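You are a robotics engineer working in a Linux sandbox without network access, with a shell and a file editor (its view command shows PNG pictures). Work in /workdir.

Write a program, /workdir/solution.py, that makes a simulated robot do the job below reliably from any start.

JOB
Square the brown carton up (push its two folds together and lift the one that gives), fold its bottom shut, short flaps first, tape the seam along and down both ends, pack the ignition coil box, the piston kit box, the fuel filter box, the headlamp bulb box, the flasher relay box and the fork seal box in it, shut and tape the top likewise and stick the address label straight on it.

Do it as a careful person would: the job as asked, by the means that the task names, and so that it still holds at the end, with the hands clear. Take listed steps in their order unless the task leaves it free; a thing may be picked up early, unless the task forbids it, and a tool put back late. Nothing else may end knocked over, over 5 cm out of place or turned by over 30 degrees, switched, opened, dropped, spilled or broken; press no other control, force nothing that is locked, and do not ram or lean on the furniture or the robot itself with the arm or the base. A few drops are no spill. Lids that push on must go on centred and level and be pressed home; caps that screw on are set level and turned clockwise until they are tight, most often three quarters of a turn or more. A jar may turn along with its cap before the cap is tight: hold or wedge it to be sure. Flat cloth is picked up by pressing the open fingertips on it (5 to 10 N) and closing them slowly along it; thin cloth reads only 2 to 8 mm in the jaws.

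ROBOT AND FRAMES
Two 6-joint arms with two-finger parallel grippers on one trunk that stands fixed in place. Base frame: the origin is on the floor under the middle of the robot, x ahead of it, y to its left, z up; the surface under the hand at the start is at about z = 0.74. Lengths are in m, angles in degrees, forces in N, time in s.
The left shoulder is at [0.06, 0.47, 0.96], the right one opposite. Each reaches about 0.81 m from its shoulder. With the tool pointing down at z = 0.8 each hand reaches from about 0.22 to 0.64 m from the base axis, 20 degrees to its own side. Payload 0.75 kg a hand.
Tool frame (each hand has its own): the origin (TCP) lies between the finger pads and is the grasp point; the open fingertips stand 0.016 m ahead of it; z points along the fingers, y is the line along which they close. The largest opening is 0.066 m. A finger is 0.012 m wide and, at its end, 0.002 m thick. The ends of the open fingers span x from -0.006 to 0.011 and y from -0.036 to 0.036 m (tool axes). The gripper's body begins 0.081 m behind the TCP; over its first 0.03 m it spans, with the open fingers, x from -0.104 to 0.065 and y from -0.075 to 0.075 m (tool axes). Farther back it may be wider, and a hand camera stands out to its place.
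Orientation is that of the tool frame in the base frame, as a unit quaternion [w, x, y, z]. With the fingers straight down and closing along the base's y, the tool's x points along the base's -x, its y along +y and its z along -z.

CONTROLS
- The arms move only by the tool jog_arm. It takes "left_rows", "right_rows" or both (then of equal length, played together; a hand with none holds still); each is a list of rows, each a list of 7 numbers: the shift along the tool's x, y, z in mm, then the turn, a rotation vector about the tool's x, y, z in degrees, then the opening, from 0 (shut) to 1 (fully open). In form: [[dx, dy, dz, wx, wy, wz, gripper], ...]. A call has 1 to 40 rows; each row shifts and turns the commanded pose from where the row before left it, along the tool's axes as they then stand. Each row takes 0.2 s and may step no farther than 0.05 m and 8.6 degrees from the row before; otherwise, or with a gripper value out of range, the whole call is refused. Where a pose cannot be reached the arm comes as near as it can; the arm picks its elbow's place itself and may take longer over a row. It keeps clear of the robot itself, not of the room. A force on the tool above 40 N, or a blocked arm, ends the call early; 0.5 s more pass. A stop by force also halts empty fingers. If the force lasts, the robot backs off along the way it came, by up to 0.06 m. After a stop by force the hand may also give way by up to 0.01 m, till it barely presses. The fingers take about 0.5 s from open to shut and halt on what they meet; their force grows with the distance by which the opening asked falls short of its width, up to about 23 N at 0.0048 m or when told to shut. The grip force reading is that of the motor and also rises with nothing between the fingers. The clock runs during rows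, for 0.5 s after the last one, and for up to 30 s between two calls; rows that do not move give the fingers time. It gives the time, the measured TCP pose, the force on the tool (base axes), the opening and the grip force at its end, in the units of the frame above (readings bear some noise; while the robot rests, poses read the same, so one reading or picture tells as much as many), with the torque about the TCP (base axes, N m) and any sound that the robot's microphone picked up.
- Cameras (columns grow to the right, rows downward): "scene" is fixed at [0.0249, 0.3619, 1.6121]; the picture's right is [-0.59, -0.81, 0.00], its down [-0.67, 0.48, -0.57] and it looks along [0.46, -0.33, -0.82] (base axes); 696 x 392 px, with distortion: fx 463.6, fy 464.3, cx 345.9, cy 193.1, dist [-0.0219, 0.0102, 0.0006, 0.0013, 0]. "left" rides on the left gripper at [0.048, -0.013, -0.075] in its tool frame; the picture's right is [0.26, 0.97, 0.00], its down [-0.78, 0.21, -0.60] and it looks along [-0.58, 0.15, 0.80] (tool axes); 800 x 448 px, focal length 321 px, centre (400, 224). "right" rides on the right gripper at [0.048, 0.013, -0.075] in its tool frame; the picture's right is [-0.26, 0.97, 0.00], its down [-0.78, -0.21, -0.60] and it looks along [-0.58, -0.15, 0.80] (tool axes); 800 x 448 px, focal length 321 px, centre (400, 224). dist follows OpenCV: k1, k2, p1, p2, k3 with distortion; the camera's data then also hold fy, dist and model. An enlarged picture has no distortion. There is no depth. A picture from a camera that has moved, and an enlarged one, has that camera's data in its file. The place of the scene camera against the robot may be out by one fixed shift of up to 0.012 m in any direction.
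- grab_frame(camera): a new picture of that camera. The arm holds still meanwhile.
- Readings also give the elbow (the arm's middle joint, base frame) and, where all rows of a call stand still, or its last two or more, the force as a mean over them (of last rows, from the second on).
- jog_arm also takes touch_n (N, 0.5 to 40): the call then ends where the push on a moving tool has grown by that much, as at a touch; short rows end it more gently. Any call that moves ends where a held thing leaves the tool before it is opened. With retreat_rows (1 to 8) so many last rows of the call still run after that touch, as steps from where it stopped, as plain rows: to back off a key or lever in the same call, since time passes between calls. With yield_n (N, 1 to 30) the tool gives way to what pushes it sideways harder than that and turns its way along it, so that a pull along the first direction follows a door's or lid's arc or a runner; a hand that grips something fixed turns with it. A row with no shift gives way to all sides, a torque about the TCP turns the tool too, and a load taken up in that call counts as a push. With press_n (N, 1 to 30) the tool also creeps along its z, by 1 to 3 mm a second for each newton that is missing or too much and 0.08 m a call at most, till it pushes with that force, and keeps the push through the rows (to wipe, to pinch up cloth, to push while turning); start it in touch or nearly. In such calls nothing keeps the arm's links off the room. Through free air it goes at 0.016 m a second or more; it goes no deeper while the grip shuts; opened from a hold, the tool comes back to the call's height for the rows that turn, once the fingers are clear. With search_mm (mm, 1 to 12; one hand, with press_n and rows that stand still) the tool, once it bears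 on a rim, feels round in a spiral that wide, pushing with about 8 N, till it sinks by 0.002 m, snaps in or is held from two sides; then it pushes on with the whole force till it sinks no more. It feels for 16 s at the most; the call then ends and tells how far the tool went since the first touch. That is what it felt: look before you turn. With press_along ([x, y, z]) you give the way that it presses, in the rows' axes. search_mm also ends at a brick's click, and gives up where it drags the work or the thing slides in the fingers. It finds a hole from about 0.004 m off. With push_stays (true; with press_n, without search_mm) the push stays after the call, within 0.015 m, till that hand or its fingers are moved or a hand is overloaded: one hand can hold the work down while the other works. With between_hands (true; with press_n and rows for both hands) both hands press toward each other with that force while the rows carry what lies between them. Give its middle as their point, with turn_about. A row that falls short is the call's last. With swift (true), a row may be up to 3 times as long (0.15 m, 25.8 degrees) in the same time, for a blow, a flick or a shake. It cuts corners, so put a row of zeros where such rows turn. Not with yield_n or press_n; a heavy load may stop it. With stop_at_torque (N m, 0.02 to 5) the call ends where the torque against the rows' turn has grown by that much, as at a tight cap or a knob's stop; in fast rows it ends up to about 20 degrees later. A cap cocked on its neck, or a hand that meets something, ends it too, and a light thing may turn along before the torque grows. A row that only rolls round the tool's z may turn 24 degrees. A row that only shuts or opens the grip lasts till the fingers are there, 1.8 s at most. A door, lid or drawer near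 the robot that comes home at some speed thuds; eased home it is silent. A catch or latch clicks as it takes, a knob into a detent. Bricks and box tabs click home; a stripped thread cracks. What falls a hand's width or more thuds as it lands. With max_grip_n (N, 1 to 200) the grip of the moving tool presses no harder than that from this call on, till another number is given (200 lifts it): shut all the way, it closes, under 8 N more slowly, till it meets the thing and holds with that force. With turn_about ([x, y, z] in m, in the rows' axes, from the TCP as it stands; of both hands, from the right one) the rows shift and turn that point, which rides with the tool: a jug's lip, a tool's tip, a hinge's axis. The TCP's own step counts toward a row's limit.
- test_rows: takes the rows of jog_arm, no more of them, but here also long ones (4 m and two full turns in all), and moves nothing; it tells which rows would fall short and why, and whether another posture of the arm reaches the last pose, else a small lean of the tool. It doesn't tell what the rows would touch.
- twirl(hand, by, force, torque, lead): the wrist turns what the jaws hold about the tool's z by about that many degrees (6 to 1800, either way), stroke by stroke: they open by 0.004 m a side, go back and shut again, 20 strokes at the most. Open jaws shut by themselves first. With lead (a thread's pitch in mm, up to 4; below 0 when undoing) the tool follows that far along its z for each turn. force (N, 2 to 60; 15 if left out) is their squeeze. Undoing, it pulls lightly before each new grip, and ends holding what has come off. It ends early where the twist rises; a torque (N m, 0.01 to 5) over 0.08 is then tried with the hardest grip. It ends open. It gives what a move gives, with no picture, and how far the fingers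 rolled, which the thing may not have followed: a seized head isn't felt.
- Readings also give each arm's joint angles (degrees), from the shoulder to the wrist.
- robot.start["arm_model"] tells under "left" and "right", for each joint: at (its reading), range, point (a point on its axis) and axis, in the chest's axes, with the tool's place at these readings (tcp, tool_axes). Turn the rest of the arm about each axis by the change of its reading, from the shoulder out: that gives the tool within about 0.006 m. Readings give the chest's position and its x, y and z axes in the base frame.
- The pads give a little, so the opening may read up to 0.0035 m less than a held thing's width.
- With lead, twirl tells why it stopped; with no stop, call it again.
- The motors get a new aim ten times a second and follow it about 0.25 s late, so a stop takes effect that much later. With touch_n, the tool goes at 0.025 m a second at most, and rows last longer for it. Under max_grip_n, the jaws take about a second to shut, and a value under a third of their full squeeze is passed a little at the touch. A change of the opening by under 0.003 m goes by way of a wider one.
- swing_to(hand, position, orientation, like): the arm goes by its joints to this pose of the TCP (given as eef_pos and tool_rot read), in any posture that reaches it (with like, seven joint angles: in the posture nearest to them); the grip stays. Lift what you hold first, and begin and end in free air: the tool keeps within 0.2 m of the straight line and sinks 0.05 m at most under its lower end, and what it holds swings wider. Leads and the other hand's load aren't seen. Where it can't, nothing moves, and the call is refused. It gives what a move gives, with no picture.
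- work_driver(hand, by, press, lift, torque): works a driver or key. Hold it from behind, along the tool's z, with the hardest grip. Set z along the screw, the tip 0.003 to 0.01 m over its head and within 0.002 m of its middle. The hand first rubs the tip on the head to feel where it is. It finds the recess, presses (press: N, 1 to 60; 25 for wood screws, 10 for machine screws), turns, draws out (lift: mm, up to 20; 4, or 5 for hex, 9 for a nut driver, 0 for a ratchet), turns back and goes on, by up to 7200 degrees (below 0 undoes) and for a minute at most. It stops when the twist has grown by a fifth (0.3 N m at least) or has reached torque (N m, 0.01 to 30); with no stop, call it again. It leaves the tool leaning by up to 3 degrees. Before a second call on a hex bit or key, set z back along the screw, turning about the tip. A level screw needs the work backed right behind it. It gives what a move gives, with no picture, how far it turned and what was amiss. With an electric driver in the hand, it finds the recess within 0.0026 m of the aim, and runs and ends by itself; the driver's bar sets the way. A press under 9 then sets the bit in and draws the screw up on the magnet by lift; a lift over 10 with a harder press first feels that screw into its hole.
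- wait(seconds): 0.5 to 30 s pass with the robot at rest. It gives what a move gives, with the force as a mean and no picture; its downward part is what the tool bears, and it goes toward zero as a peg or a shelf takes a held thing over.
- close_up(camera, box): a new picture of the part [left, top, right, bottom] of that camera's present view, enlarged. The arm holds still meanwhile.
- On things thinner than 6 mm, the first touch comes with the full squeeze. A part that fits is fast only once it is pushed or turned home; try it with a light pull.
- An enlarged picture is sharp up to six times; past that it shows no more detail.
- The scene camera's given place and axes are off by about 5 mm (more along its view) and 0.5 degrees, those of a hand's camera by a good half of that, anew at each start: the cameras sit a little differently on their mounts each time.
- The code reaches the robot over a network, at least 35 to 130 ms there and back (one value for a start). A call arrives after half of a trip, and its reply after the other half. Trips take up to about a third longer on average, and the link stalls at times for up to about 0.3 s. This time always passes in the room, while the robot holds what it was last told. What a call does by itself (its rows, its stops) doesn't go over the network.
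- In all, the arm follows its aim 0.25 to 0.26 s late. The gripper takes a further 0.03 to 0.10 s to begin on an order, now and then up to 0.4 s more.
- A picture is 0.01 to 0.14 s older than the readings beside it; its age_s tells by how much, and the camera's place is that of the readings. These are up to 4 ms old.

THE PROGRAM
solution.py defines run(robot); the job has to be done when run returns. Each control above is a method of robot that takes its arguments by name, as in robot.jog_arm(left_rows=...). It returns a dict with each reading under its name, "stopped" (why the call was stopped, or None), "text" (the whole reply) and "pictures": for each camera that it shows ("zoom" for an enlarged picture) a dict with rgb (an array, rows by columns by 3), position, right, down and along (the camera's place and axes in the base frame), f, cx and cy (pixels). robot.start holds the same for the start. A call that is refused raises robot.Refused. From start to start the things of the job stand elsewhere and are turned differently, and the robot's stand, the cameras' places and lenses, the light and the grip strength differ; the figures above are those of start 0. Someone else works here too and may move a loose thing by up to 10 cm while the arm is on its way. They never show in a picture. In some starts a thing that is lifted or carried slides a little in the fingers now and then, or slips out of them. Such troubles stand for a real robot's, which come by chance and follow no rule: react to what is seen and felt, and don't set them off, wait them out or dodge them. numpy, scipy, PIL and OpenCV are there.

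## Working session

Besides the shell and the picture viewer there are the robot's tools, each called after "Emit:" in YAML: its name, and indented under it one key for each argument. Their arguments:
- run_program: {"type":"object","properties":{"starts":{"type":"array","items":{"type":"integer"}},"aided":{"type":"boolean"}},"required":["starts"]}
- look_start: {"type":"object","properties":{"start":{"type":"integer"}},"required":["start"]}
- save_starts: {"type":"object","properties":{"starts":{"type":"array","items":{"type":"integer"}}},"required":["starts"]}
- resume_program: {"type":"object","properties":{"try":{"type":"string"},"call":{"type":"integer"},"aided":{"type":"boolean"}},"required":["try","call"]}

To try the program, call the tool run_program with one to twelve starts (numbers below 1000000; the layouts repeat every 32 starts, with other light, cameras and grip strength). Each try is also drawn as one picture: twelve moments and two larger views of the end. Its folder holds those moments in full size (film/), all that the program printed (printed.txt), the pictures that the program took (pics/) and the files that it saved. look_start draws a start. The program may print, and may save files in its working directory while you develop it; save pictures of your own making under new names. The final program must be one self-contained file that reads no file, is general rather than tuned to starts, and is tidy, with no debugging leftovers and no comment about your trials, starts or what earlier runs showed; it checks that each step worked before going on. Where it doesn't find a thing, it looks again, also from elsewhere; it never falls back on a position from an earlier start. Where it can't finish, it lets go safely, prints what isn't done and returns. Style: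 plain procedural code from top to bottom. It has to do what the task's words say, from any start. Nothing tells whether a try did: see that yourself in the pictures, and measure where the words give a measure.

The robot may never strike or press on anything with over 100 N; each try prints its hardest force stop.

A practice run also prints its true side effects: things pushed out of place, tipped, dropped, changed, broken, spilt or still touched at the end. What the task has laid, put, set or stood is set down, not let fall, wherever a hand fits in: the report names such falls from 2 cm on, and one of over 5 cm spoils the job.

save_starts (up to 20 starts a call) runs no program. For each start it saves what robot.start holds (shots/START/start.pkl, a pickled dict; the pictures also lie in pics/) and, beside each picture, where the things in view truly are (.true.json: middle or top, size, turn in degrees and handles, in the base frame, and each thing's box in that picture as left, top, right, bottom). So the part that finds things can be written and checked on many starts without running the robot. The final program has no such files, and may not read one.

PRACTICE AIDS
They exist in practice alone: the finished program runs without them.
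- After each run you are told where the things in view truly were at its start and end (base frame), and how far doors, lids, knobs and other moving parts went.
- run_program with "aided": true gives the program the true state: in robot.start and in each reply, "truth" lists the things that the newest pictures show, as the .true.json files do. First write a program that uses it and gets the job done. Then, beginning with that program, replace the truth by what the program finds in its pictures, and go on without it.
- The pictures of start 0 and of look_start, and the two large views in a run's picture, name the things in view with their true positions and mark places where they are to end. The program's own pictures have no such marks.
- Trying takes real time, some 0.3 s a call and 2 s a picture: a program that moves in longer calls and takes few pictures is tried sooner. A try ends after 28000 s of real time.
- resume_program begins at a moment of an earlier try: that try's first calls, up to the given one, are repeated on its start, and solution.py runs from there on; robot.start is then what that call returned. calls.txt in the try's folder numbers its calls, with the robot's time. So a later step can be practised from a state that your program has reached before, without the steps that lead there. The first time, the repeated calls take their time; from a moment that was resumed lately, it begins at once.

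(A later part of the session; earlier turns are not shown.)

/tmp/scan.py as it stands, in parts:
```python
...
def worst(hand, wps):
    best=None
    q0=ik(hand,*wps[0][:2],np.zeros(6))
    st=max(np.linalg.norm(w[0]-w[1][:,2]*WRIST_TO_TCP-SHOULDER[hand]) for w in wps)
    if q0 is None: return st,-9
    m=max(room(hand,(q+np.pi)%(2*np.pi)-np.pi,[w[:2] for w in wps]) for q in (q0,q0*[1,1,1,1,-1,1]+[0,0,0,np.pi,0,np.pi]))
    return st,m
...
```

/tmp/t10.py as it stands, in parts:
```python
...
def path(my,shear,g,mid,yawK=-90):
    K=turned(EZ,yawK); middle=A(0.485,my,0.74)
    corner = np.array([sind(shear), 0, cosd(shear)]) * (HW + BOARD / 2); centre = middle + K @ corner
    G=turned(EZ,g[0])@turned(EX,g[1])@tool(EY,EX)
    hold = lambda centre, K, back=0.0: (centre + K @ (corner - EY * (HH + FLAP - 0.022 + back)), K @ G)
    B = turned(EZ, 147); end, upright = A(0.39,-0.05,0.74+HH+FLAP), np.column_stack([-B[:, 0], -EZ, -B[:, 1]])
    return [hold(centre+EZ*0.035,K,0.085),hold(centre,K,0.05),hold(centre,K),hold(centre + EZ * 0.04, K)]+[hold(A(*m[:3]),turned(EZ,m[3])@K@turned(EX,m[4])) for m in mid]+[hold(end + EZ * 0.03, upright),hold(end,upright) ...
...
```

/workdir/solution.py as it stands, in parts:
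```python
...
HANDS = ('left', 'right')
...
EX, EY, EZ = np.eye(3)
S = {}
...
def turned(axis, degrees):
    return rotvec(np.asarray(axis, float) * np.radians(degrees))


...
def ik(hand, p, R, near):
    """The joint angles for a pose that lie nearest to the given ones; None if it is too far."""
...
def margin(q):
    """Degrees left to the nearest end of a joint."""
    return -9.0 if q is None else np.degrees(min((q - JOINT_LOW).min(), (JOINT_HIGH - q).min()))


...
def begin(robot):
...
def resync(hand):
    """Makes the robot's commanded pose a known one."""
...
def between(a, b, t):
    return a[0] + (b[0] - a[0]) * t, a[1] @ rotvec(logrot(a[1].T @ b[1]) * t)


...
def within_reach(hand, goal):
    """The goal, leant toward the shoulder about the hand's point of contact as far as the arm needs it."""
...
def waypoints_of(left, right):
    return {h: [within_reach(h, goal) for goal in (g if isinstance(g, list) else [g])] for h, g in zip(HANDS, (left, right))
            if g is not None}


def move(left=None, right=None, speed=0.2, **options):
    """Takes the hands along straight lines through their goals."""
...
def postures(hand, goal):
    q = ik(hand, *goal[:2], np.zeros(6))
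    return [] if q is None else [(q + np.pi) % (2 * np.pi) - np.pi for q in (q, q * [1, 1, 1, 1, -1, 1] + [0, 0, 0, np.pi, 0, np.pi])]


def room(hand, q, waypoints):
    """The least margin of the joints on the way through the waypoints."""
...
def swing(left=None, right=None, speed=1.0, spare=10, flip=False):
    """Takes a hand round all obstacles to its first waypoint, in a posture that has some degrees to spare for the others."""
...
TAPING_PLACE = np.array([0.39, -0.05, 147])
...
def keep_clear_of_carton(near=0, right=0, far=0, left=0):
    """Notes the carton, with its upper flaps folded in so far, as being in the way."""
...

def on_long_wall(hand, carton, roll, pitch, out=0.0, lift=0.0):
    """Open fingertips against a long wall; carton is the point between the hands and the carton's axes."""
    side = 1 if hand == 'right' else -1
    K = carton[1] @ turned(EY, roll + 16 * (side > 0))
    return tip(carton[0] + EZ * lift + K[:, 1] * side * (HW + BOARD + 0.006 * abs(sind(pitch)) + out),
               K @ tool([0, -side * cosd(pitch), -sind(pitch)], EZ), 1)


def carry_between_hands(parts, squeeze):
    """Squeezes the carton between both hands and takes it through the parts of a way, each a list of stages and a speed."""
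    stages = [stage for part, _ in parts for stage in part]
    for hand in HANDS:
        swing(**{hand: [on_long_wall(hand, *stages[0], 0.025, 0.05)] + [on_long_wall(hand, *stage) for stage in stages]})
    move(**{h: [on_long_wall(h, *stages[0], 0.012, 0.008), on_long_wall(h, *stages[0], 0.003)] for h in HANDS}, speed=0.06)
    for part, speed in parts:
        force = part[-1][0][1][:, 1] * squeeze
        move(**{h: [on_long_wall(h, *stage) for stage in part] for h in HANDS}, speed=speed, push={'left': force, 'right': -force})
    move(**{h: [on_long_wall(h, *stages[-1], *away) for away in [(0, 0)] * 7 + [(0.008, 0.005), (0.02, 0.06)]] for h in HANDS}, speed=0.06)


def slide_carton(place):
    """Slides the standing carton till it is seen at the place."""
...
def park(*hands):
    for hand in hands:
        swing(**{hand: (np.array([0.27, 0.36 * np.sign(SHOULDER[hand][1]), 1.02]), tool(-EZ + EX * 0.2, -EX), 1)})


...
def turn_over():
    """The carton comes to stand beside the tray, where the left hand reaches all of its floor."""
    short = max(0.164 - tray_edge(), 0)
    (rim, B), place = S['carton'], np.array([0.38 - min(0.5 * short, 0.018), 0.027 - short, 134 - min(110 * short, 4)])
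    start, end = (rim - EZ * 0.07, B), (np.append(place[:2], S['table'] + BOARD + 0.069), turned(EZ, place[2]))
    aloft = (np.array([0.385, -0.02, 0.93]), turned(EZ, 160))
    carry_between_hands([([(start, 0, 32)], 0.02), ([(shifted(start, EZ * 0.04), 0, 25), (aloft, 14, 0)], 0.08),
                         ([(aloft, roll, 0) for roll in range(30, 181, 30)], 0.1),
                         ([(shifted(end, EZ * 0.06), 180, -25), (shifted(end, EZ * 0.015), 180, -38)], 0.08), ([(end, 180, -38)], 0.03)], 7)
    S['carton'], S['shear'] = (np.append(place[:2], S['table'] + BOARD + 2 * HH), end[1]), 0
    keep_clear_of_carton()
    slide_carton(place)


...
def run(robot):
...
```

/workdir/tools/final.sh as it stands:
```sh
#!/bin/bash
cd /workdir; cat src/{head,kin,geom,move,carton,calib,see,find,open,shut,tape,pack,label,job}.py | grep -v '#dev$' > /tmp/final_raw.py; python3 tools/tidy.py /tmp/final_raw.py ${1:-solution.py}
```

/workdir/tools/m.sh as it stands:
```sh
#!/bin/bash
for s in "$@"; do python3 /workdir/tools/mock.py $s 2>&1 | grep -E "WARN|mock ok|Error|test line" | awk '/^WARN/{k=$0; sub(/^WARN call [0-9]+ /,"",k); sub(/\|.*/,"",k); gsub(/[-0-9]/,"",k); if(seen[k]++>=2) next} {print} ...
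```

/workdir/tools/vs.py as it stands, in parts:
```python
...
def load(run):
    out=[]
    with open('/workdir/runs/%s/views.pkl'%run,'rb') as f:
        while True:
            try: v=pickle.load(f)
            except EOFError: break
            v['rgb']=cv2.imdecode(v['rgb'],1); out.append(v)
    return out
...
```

View /workdir/runs/099_start93/film.png

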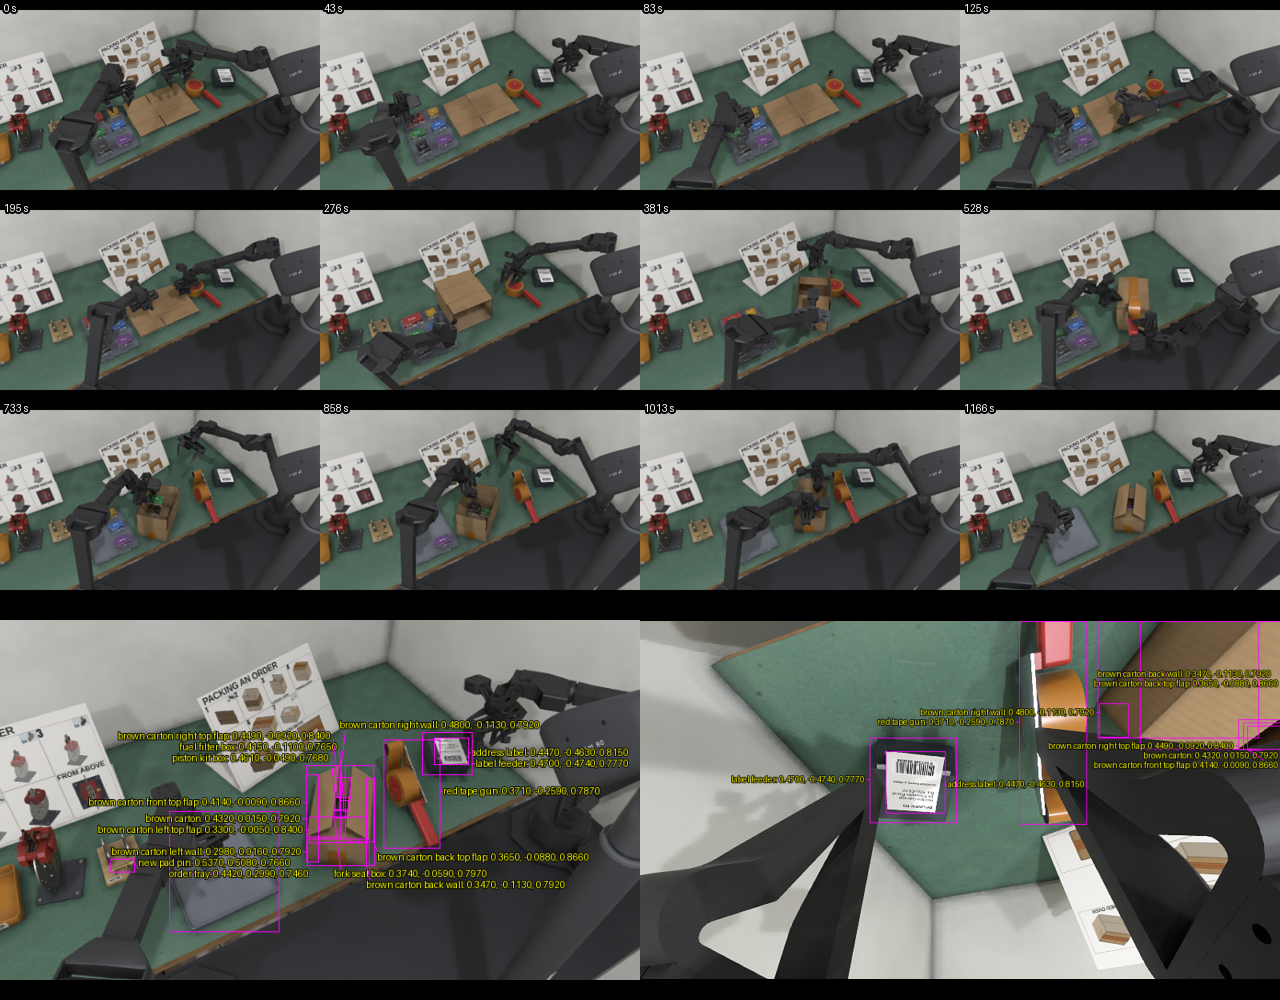

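```bash
cd /workdir && cat > /tmp/k4.py <<'E'
import sys,runpy,numpy as np
f=sys.argv[1]; sys.argv=['x']
M=runpy.run_path('/workdir/tools/mock.py',run_name='m')
G={}; exec(open(f).read(),G); globals().update(G)
m=M['Mock'](0); begin(m); S['table']=0.74
np.set_printoptions(precision=0,suppress=True,linewidth=150)
def test(parts,sq):
    stages=[s for p,_ in parts for s in p]
    for hand in HANDS:
        w=waypoints_of(**{hand:[on_long_wall(hand,*stages[0],0.025,0.05)]+[on_long_wall(hand,*s) for s in stages], HANDS[hand=='left']:None})[hand]
        for q in postures(hand,w[0]):
            qq=q; worst=(99,)
            for k,(a,b) in enumerate(zip(w,w[1:])):
                for t in np.linspace(.1,1,10):
                    if qq is None: break
                    qq=ik(hand,*between(a,b,t),qq)
                    if qq is not None and margin(qq)<worst[0] and worst[0]>-1: worst=(round(margin(qq),1),k,np.degrees(qq),(between(a,b,t)[0]*1000))
            print(' ',hand,np.degrees(q),'start margin',round(margin(q)),'room',round(room(hand,q,w),1),worst)
G['carry_between_hands']=test; G['slide_carton']=lambda p:None; G['tray_edge']=lambda:0.18
for x,y,a in ((0.39,-0.05,147),(0.41,-0.07,150),(0.38,-0.04,144)):
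    S['carton']=(np.array([x,y,0.916]),turned(EZ,a)); print(x,y,a); turn_over()
E
python3 /tmp/k4.py solution.py; for s in 67 72 64 69; do python3 - $s <<'E'
import glob,json,os,sys
s=sys.argv[1]
fs=sorted(glob.glob(f'runs/099_start{s}/pics/*_right.json'),key=lambda f:int(os.path.basename(f).split('_')[0]))
for f in fs:
    n=int(os.path.basename(f).split('_')[0])
    if 318<n<360: d=json.load(open(f)); print(s,n,d['position'],d['right'])
E
done
```

```text
0.39 -0.05 147
  left [-29.  52. -35. -58.  84. -74.] start margin 18 room 9.7 (np.float64(9.7), 9, array([-26.,  60., -43., -60., 100., 115.]), array([448.,  93., 882.]))
  left [-29.  52. -35. 122. -84. 106.] start margin 18 room -2.2 (np.float64(-2.2), 4, array([-27.,  45.,  -3.,  86., -85., 177.]), array([419.,  68., 928.]))
  right [ 53.   4.  53.  11. -27. 154.] start margin 21 room 11.2 (np.float64(11.2), 2, array([ 46.,  17.,  51., -14., -54., 164.]), array([ 343., -122.,  905.]))
  right [  53.    4.   53. -169.   27.  -26.] start margin 6 room -1.5 (np.float64(-1.5), 1, array([  52.,   13.,   51., -176.,   39.,  -19.]), array([ 336., -130.,  887.]))
0.41 -0.07 150
  left [-30.  56. -42. -59.  83. -78.] start margin 14 room 9.6 (np.float64(9.6), 0, array([-33.,  60., -41., -60.,  78., -75.]), array([458.,  14., 852.]))
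  left [-30.  56. -42. 121. -83. 102.] start margin 14 room -2.2 (np.float64(-2.2), 4, array([-27.,  45.,  -3.,  86., -85., 177.]), array([419.,  68., 928.]))
  right [ 43.   4.  53. 165.  27. -10.] start margin 10 room -3.2 (np.float64(-3.2), 8, array([  38.,   23.,   45.,  146.,   72., -178.]), array([ 352., -109.,  932.]))
  right [ 43.   4.  53. -15. -27. 170.] start margin 5 room 4.5 (np.float64(5.3), 0, array([ 43.,   5.,  53., -14., -28., 170.]), array([ 349., -172.,  897.]))
0.38 -0.04 144
  left [-29.  53. -36. -57.  87. -72.] start margin 17 room 9.7 (np.float64(9.7), 9, array([-26.,  60., -43., -60., 100., 115.]), array([448.,  93., 882.]))
  left [-29.  53. -36. 123. -87. 108.] start margin 17 room -2.2 (np.float64(-2.2), 4, array([-27.,  45.,  -3.,  86., -85., 177.]), array([419.,  68., 928.]))
  right [ 60.   4.  52.  29. -28. 143.] start margin 32 room 12.9 (np.float64(12.9), 2, array([ 43.,  20.,  49., -21., -64., 162.]), array([ 344., -112.,  917.]))
  right [  60.    4.   52. -151.   28.  -37.] start margin 24 room -1.2 (np.float64(-1.2), 2, array([  54.,   14.,   51., -176.,   47.,  -21.]), array([ 329., -116.,  898.]))
67 348 [0.3137, -0.3266, 1.2177] [-0.7411, 0.6088, 0.2831]
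72 348 [0.3151, -0.3337, 1.2215] [-0.6865, 0.6348, 0.3548]
64 327 [0.2734, -0.2032, 1.1238] [-0.1839, 0.8654, 0.4662]
64 330 [0.2327, -0.1592, 1.1069] [-0.5141, 0.8344, 0.1987]
64 333 [0.4748, -0.2056, 1.1037] [0.5112, 0.7967, 0.3226]
64 357 [0.2324, -0.1573, 1.1082] [-0.5171, 0.8325, 0.1988]
69 320 [0.3008, -0.2632, 1.1988] [-0.728, 0.6611, 0.1815]
69 336 [0.2748, -0.2024, 1.1243] [0.1802, 0.7668, 0.616]
69 340 [0.2359, -0.1629, 1.1031] [-0.4999, 0.8206, 0.2768]
69 343 [0.4803, -0.2119, 1.1077] [0.5357, 0.738, 0.4102]
```

```bash
cd /workdir && python3 - <<'E'
import glob
def sub(a,b):
    hit=[f for f in glob.glob('src/*.py') if a in open(f).read()]
    assert len(hit)==1,(a,hit); s=open(hit[0]).read(); assert s.count(a)==1; open(hit[0],'w').write(s.replace(a,b))
sub("def on_long_wall(hand, carton, roll, pitch, out=0.0, lift=0.0):","def on_long_wall(hand, twist, carton, roll, pitch, out=0.0, lift=0.0):")
sub("roll + 16 * (side > 0)","roll + twist * (side > 0)")
f=[f for f in glob.glob('src/*.py') if 'def carry_between_hands' in open(f).read()][0]
s=open(f).read(); i=s.index('def carry_between_hands'); j=s.index('\n\n',i); print(s[i:j])
new='''def carry_between_hands(parts, squeeze, twists=(16,)):
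    """Squeezes the carton between both hands and takes it through the parts of a way, each a list of stages and a speed."""
    stages = [stage for part, _ in parts for stage in part]

    def way(hand, twist):
        return [on_long_wall(hand, twist, *stage) for stage in [(*stages[0], 0.025, 0.05)] + stages]

    def wrist_has_room(twist):
        goals = [within_reach('right', goal) for goal in way('right', twist)]
        return any(room('right', q, goals) > 5 for q in postures('right', goals[0]))

    twist = next(filter(wrist_has_room, twists), twists[0])
    at = lambda hand, *stage: on_long_wall(hand, twist, *stage)
    for hand in HANDS:
        swing(**{hand: way(hand, twist)})
    move(**{h: [at(h, *stages[0], 0.012, 0.008), at(h, *stages[0], 0.003)] for h in HANDS}, speed=0.06)
    for part, speed in parts:
        force = part[-1][0][1][:, 1] * squeeze
        move(**{h: [at(h, *stage) for stage in part] for h in HANDS}, speed=speed, push={'left': force, 'right': -force})
    move(**{h: [at(h, *stages[-1], *away) for away in [(0, 0)] * 7 + [(0.008, 0.005), (0.02, 0.06)]] for h in HANDS}, speed=0.06)'''
open(f,'w').write(s[:i]+new+s[j:])
sub("([(end, 180, -38)], 0.03)], 7)","([(end, 180, -38)], 0.03)],\n                        7, twists=(16, 22, 28, 34))")
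E
bash tools/final.sh /tmp/new.py; grep -n "on_long_wall" /tmp/new.py; diff final_099.py /tmp/new.py | grep -c '^>'
cat > /tmp/k5.py <<'E'
import sys,runpy,numpy as np
f,x,y,a=sys.argv[1],*map(float,sys.argv[2:5]); sys.argv=['x']
M=runpy.run_path('/workdir/tools/mock.py',run_name='m')
G={}; exec(compile(open(f).read(),'solution.py','exec'),G); globals().update(G)
m=M['Mock'](0); begin(m); S['table']=0.74; S['where']={}
for h in HANDS: resync(h)
S['carton']=(np.array([x,y,0.916]),turned(EZ,a)); S['shear']=0; keep_clear_of_carton(90,90,90,90)
for h in HANDS: park(h)
G['tray_edge']=lambda:0.18; G['see_carton']=lambda *a:np.zeros(4)
tw=[16]; o=G['on_long_wall']
if 'twist' in o.__code__.co_varnames:
    def spy(h,t,*a): tw[0]=t; return o(h,t,*a)
    G['on_long_wall']=spy
try:
    turn_over(); r='ok twist %s'%tw[0]; slide_carton(TAPING_PLACE); r+=' slide ok, cmd %s'%np.round(S['cmd']['right'],4)
except Trouble as t: r=str(t)
print(f[-8:],x,y,a,r)
E
for c in "0.39 -0.05 147" "0.41 -0.07 150" "0.42 -0.085 150" "0.43 -0.09 153" "0.40 -0.09 152"; do for f in final_099.py /tmp/new.py; do (timeout 60 python3 /tmp/k5.py $f $c 2>&1 | grep -v "q5': -[0-9]}" | cut -c1-150 | tail -4 > "/tmp/o_${c// /_}_$(basename $f)") & done; done; wait; cat /tmp/o_0*
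```

```text
def carry_between_hands(parts, squeeze):
    stages = [stage for part, _ in parts for stage in part]
    for hand in HANDS:
        swing(**{hand: [on_long_wall(hand, *stages[0], 0.025, 0.05)] + [on_long_wall(hand, *stage) for stage in stages]})
    mock_free('near', 'far', 'left', 'right', 'body') #dev
    move(**{h: [on_long_wall(h, *stages[0], 0.012, 0.008), on_long_wall(h, *stages[0], 0.003)] for h in HANDS}, speed=0.06)
    for part, speed in parts:
        force = part[-1][0][1][:, 1] * squeeze
        move(**{h: [on_long_wall(h, *stage) for stage in part] for h in HANDS}, speed=speed, push={'left': force, 'right': -force})
        rep('carry', pic=True) #dev
    move(**{h: [on_long_wall(h, *stages[-1], *away) for away in [(0, 0)] * 7 + [(0.008, 0.005), (0.02, 0.06)]] for h in HANDS}, speed=0.06)
unused: [] twice: set()
1923 lines; too long: 0
555:def on_long_wall(hand, twist, carton, roll, pitch, out=0.0, lift=0.0):
568:        return [on_long_wall(hand, twist, *stage) for stage in [(*stages[0], 0.025, 0.05)] + stages]
575:    at = lambda hand, *stage: on_long_wall(hand, twist, *stage)
19
l_099.py 0.39 -0.05 147.0 ok twist 16 slide ok, cmd [ 0.9574  0.089   0.844   0.5083 -0.3158 -0.7248]
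p/new.py 0.39 -0.05 147.0 ok twist 16 slide ok, cmd [ 0.9574  0.089   0.844   0.5083 -0.3158 -0.7248]
l_099.py 0.4 -0.09 152.0 the right hand cannot reach [ 0.352 -0.109  0.932]
p/new.py 0.4 -0.09 152.0 ok twist 22 slide ok, cmd [ 0.9574  0.089   0.844   0.5083 -0.3158 -0.7248]
l_099.py 0.41 -0.07 150.0 ok twist 16 slide ok, cmd [ 0.9574  0.089   0.844   0.5083 -0.3158 -0.7248]
p/new.py 0.41 -0.07 150.0 ok twist 22 slide ok, cmd [ 0.9574  0.089   0.844   0.5083 -0.3158 -0.7248]
l_099.py 0.42 -0.085 150.0 ok twist 16 slide ok, cmd [ 0.9574  0.089   0.844   0.5083 -0.3158 -0.7248]
p/new.py 0.42 -0.085 150.0 ok twist 22 slide ok, cmd [ 0.9574  0.089   0.844   0.5083 -0.3158 -0.7248]
l_099.py 0.43 -0.09 153.0 the right hand cannot reach [ 0.352 -0.109  0.932]
p/new.py 0.43 -0.09 153.0 ok twist 28 slide ok, cmd [ 0.9574  0.089   0.844   0.5083 -0.3158 -0.7248]
```

```bash
cd /workdir && rm -f /tmp/o_0*; for c in "0.37 -0.04 143" "0.39 -0.08 147" "0.41 -0.06 154" "0.42 -0.095 146" "0.38 -0.07 153" "0.43 -0.06 142"; do (timeout 60 python3 /tmp/k5.py /tmp/new.py $c 2>&1 | grep -v "q5': -[0-9]}" | cut -c1-110 | tail -3 > "/tmp/o_${c// /_}") & done; wait; cat /tmp/o_0*; cp /tmp/new.py solution.py; cp solution.py final_100.py; timeout 60 bash tools/m.sh 0 | tail -1; timeout 60 python3 /tmp/k3.py 2>&1 | grep -v WARN; grep -n "open(\|#dev\|truth\|MOCK" solution.py | head; python3 /tmp/chk.py runs/099_start{89,127,90,64}; cp view/a.png view/b.png; python3 /tmp/chk.py runs/099_start{69,75,78}
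```

```text
p/new.py 0.37 -0.04 143.0 ok twist 16 slide ok, cmd [ 0.9574  0.089   0.844   0.5083 -0.3158 -0.7248]
p/new.py 0.38 -0.07 153.0 ok twist 22 slide ok, cmd [ 0.9574  0.089   0.844   0.5083 -0.3158 -0.7248]
p/new.py 0.39 -0.08 147.0 ok twist 16 slide ok, cmd [ 0.9574  0.089   0.844   0.5083 -0.3158 -0.7248]
p/new.py 0.41 -0.06 154.0 ok twist 22 slide ok, cmd [ 0.9574  0.089   0.844   0.5083 -0.3158 -0.7248]
p/new.py 0.42 -0.095 146.0 ok twist 16 slide ok, cmd [ 0.9574  0.089   0.844   0.5083 -0.3158 -0.7248]
p/new.py 0.43 -0.06 142.0 ok twist 16 slide ok, cmd [ 0.9574  0.089   0.844   0.5083 -0.3158 -0.7248]
mock ok, t=138
astray True
shut [9] [2] False 246.0
taped [4] 414.59999999999997
Traceback (most recent call last):
  File "/tmp/chk.py", line 12, in <module>
    bottom=[k for k in pairs if k<first][-2]
           ~~~~~~~~~~~~~~~~~~~~~~~~~~~~~^^^^
IndexError: list index out of range
```

View /workdir/view/b.png

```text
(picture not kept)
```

View /workdir/view/a.png

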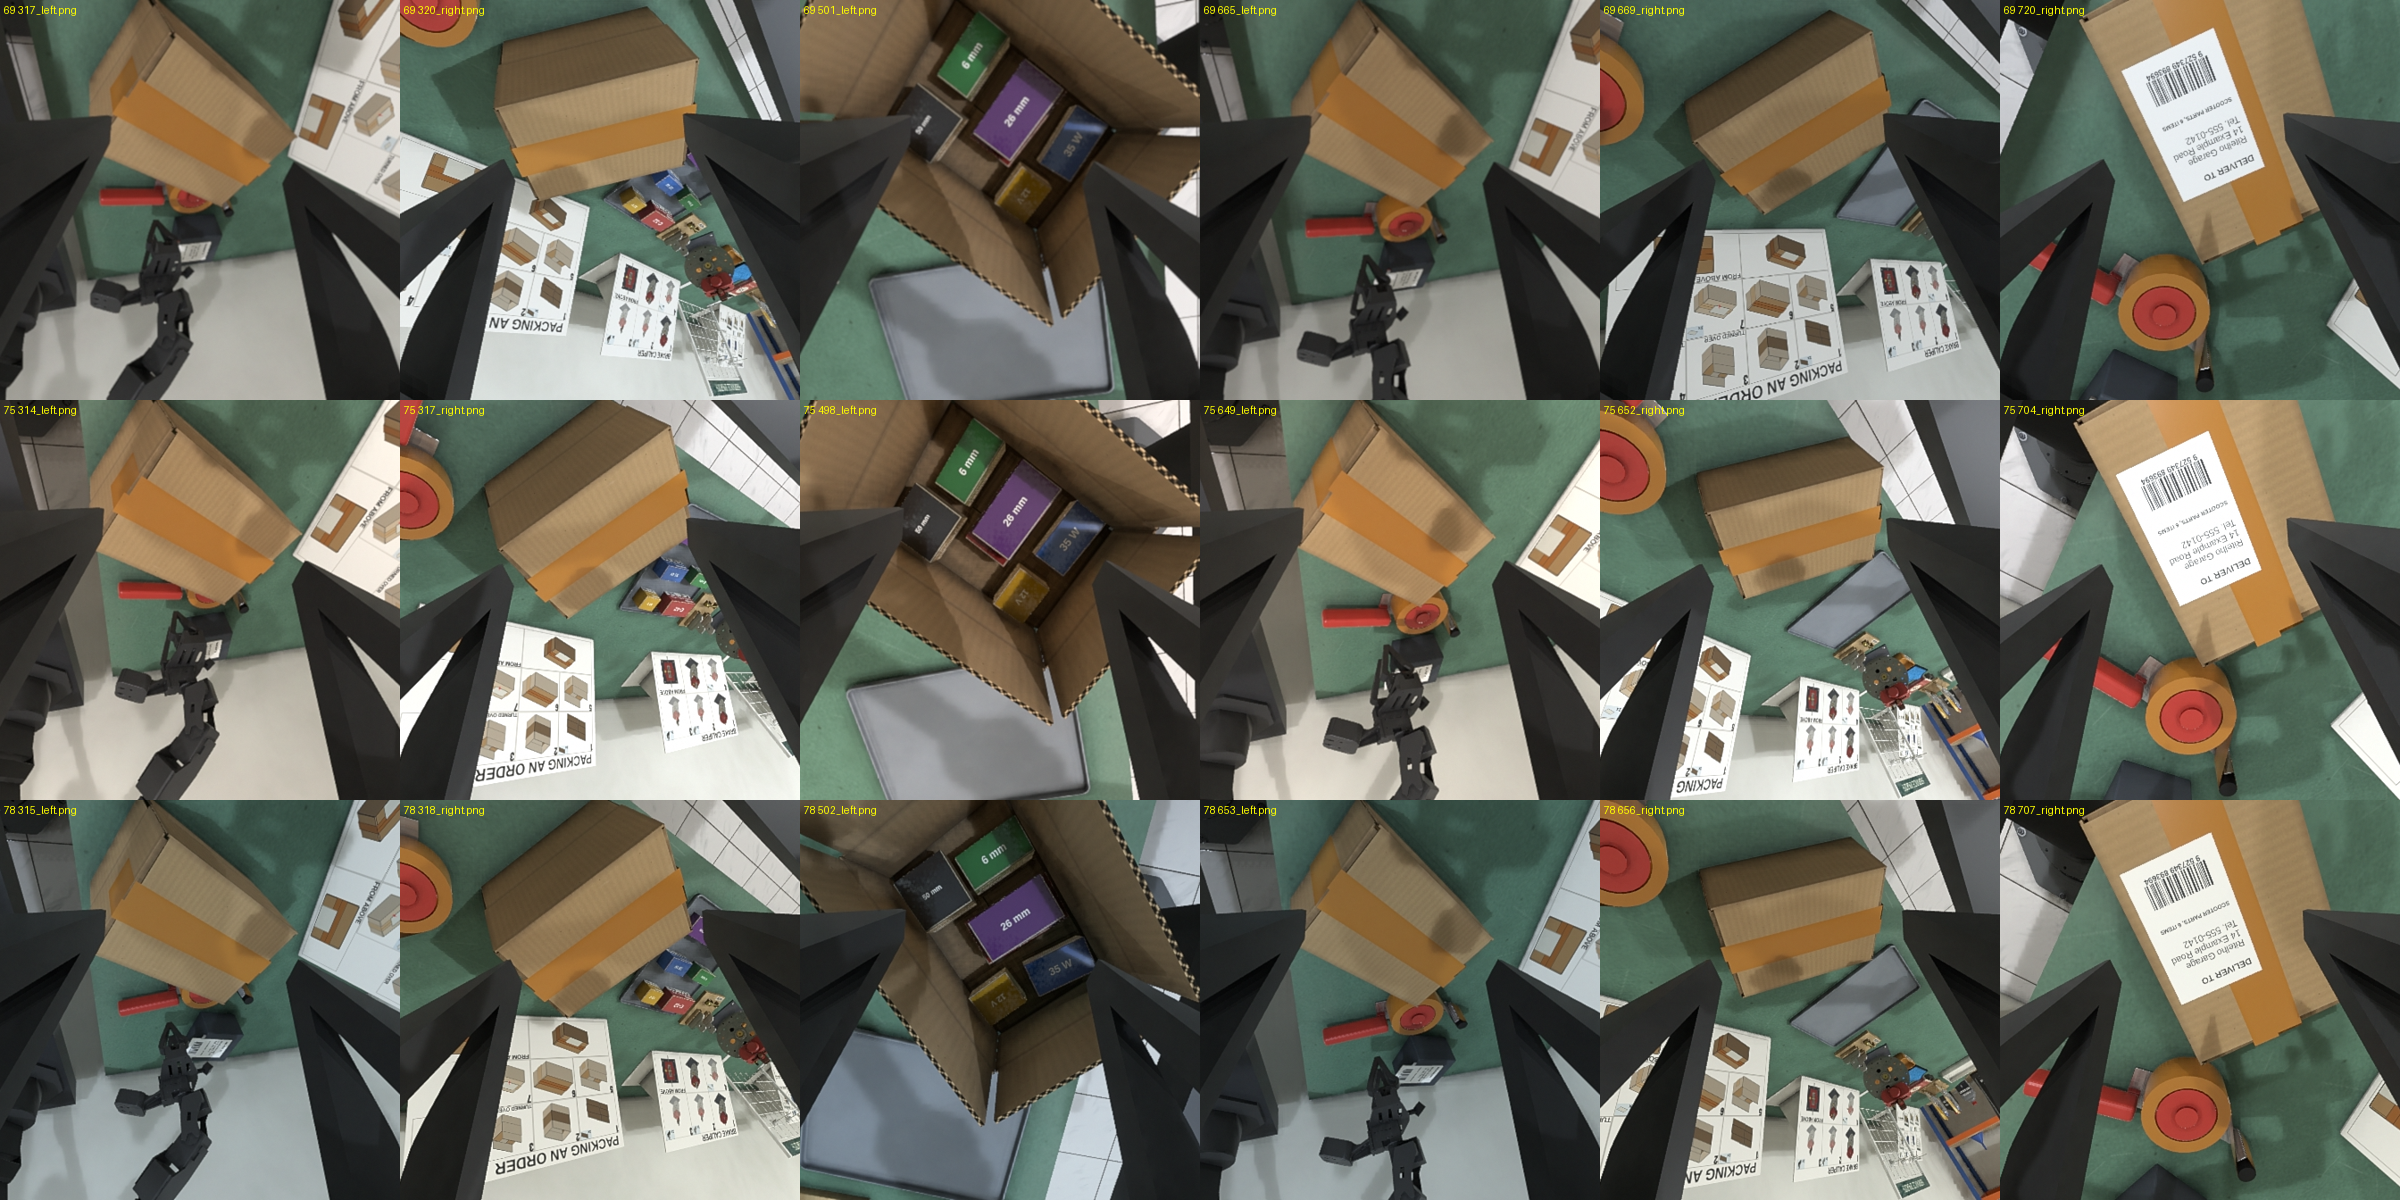

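```bash
cd /workdir && cat /tmp/chk.py; python3 - <<'E'
import subprocess,glob,os
from PIL import Image, ImageDraw
rows=[]
for s in (89,127,90,64):
    r=subprocess.run(['python3','/tmp/chk.py',f'runs/099_start{s}'],capture_output=True)
    if r.returncode==0: rows.append(Image.open('view/a.png').convert('RGB').copy()); continue
    print('fallback',s)
    fs=sorted(glob.glob(f'runs/099_start{s}/pics/*.png'),key=lambda f:int(os.path.basename(f).split('_')[0]))
    fs=[f for f in fs if 'scene' not in f]
    L=[f for f in fs if 'left' in f]; R=[f for f in fs if 'right' in f]
    film=sorted(glob.glob(f'runs/099_start{s}/film/*.png'))
    pick=[film[7],film[9]]+L[-3:]+[R[-1]]
    o=Image.new('RGB',(2400,400))
    for i,f in enumerate(pick):
        im=Image.open(f).convert('RGB'); w,h=im.size; o.paste(im.crop((w//2-h//2,0,w//2+h//2,h)).resize((400,400)),(400*i,0)); ImageDraw.Draw(o).text((400*i+4,4),f'{s} '+os.path.basename(f),fill='yellow')
    rows.append(o)
o=Image.new('RGB',(2400,400*len(rows)))
for i,r in enumerate(rows): o.paste(r,(0,400*i))
o.save('view/b.png')
E
cmp solution.py final_100.py && python3 -m py_compile solution.py && echo fine
```

```text
import sys,glob,json,numpy as np
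from PIL import Image, ImageDraw
rows=[]
for d in sys.argv[1:]:
    fs=sorted(glob.glob(d+'/pics/*.png'))[3:]
    J=[json.load(open(f[:-4]+'.json')) for f in fs]
    pos=[np.array(j['position']) for j in J]; al=[np.array(j['along']) for j in J]
    def hit(k,z): return pos[k]+al[k]*(z-pos[k][2])/al[k][2]
    inside=[k for k,f in enumerate(fs) if 'left' in f and al[k][2]<-0.9 and abs(pos[k][1]-0.02)<0.09 and pos[k][2]<1.11 and k>42]
    pairs=[k for k in range(len(fs)-1) if 'left' in fs[k] and 'right' in fs[k+1] and abs(pos[k][1]-pos[k+1][1]-0.42)<0.09 and pos[k][2]>1.09 and pos[k][0]<0.34 and k>30]
    first=inside[0]
    bottom=[k for k in pairs if k<first][-2]
    top=pairs[-1]
    rights=[k for k,f in enumerate(fs) if 'right' in f]
    sel=[bottom,bottom+1,inside[-1],top,top+1,rights[-2]]
    row=Image.new('RGB',(400*6,400))
    for i,k in enumerate(sel):
        im=Image.open(fs[k]).convert('RGB').crop((176,0,624,448)).resize((400,400)); ImageDraw.Draw(im).text((4,4),d[-2:]+' '+fs[k].split('/')[-1],fill=(255,255,0)); row.paste(im,(400*i,0))
    rows.append(row)
s=Image.new('RGB',(2400,400*len(rows)))
for i,r in enumerate(rows): s.paste(r,(0,400*i))
s.save('/workdir/view/a.png')
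fallback 90
fine
```

View /workdir/view/b.png

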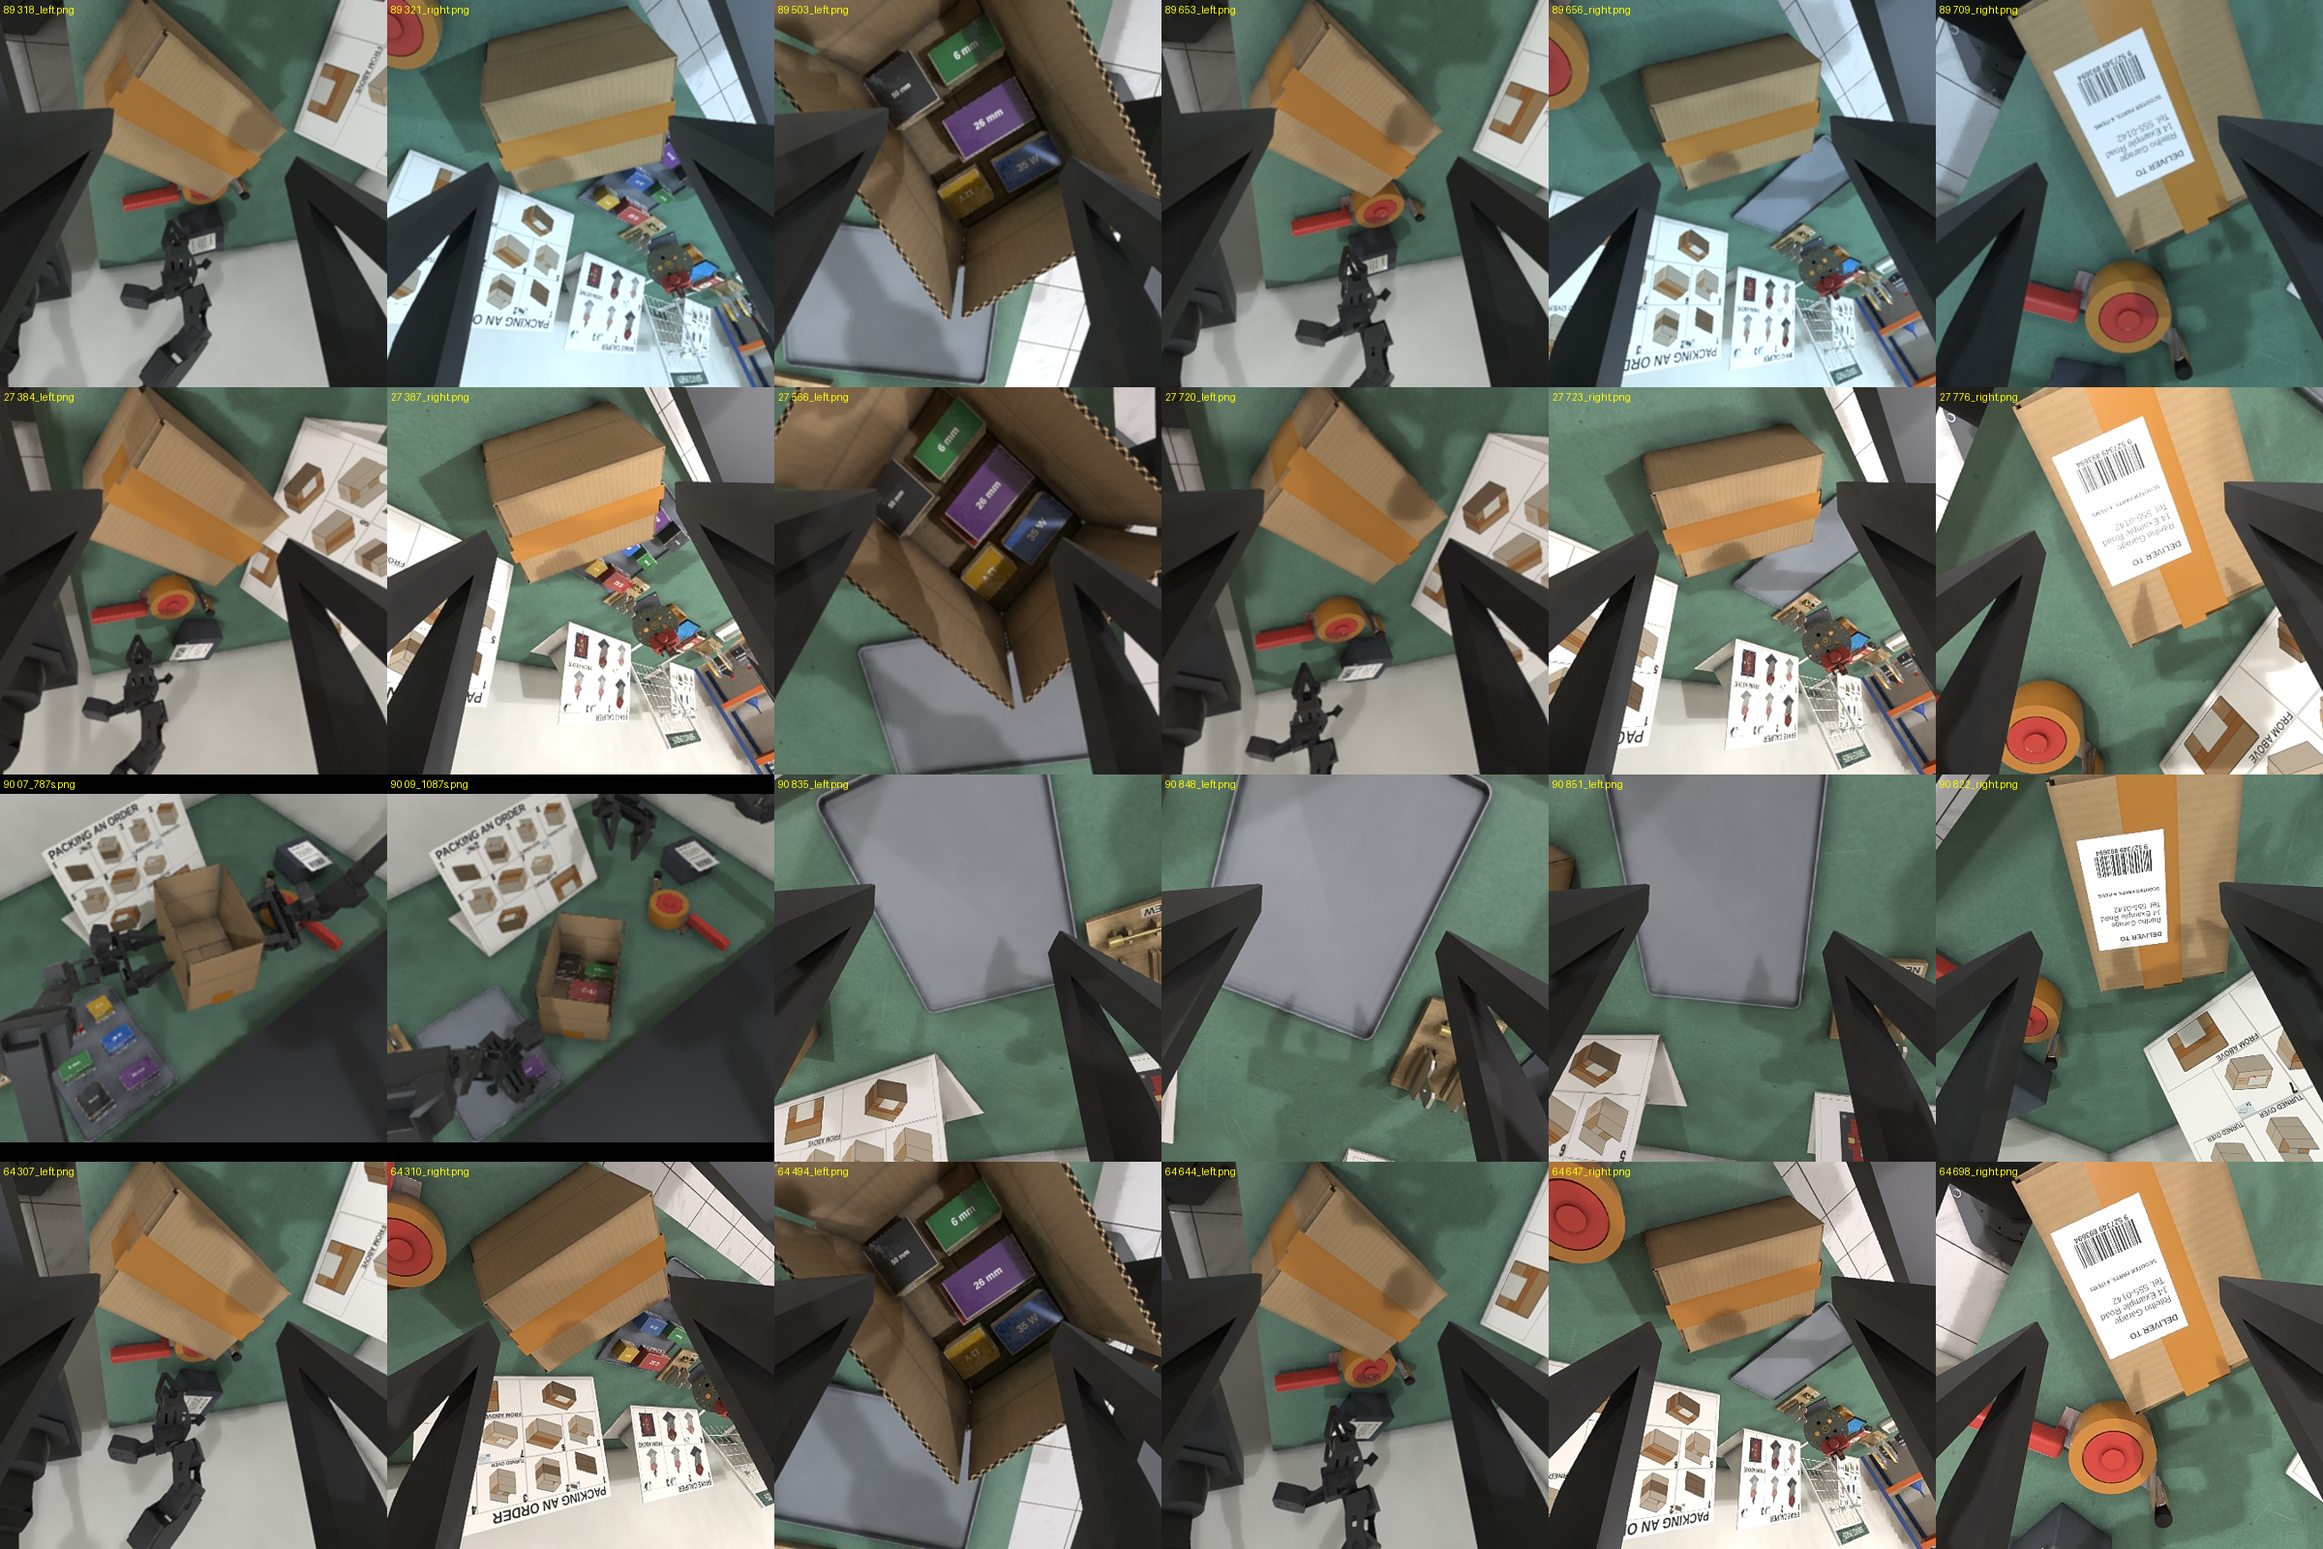

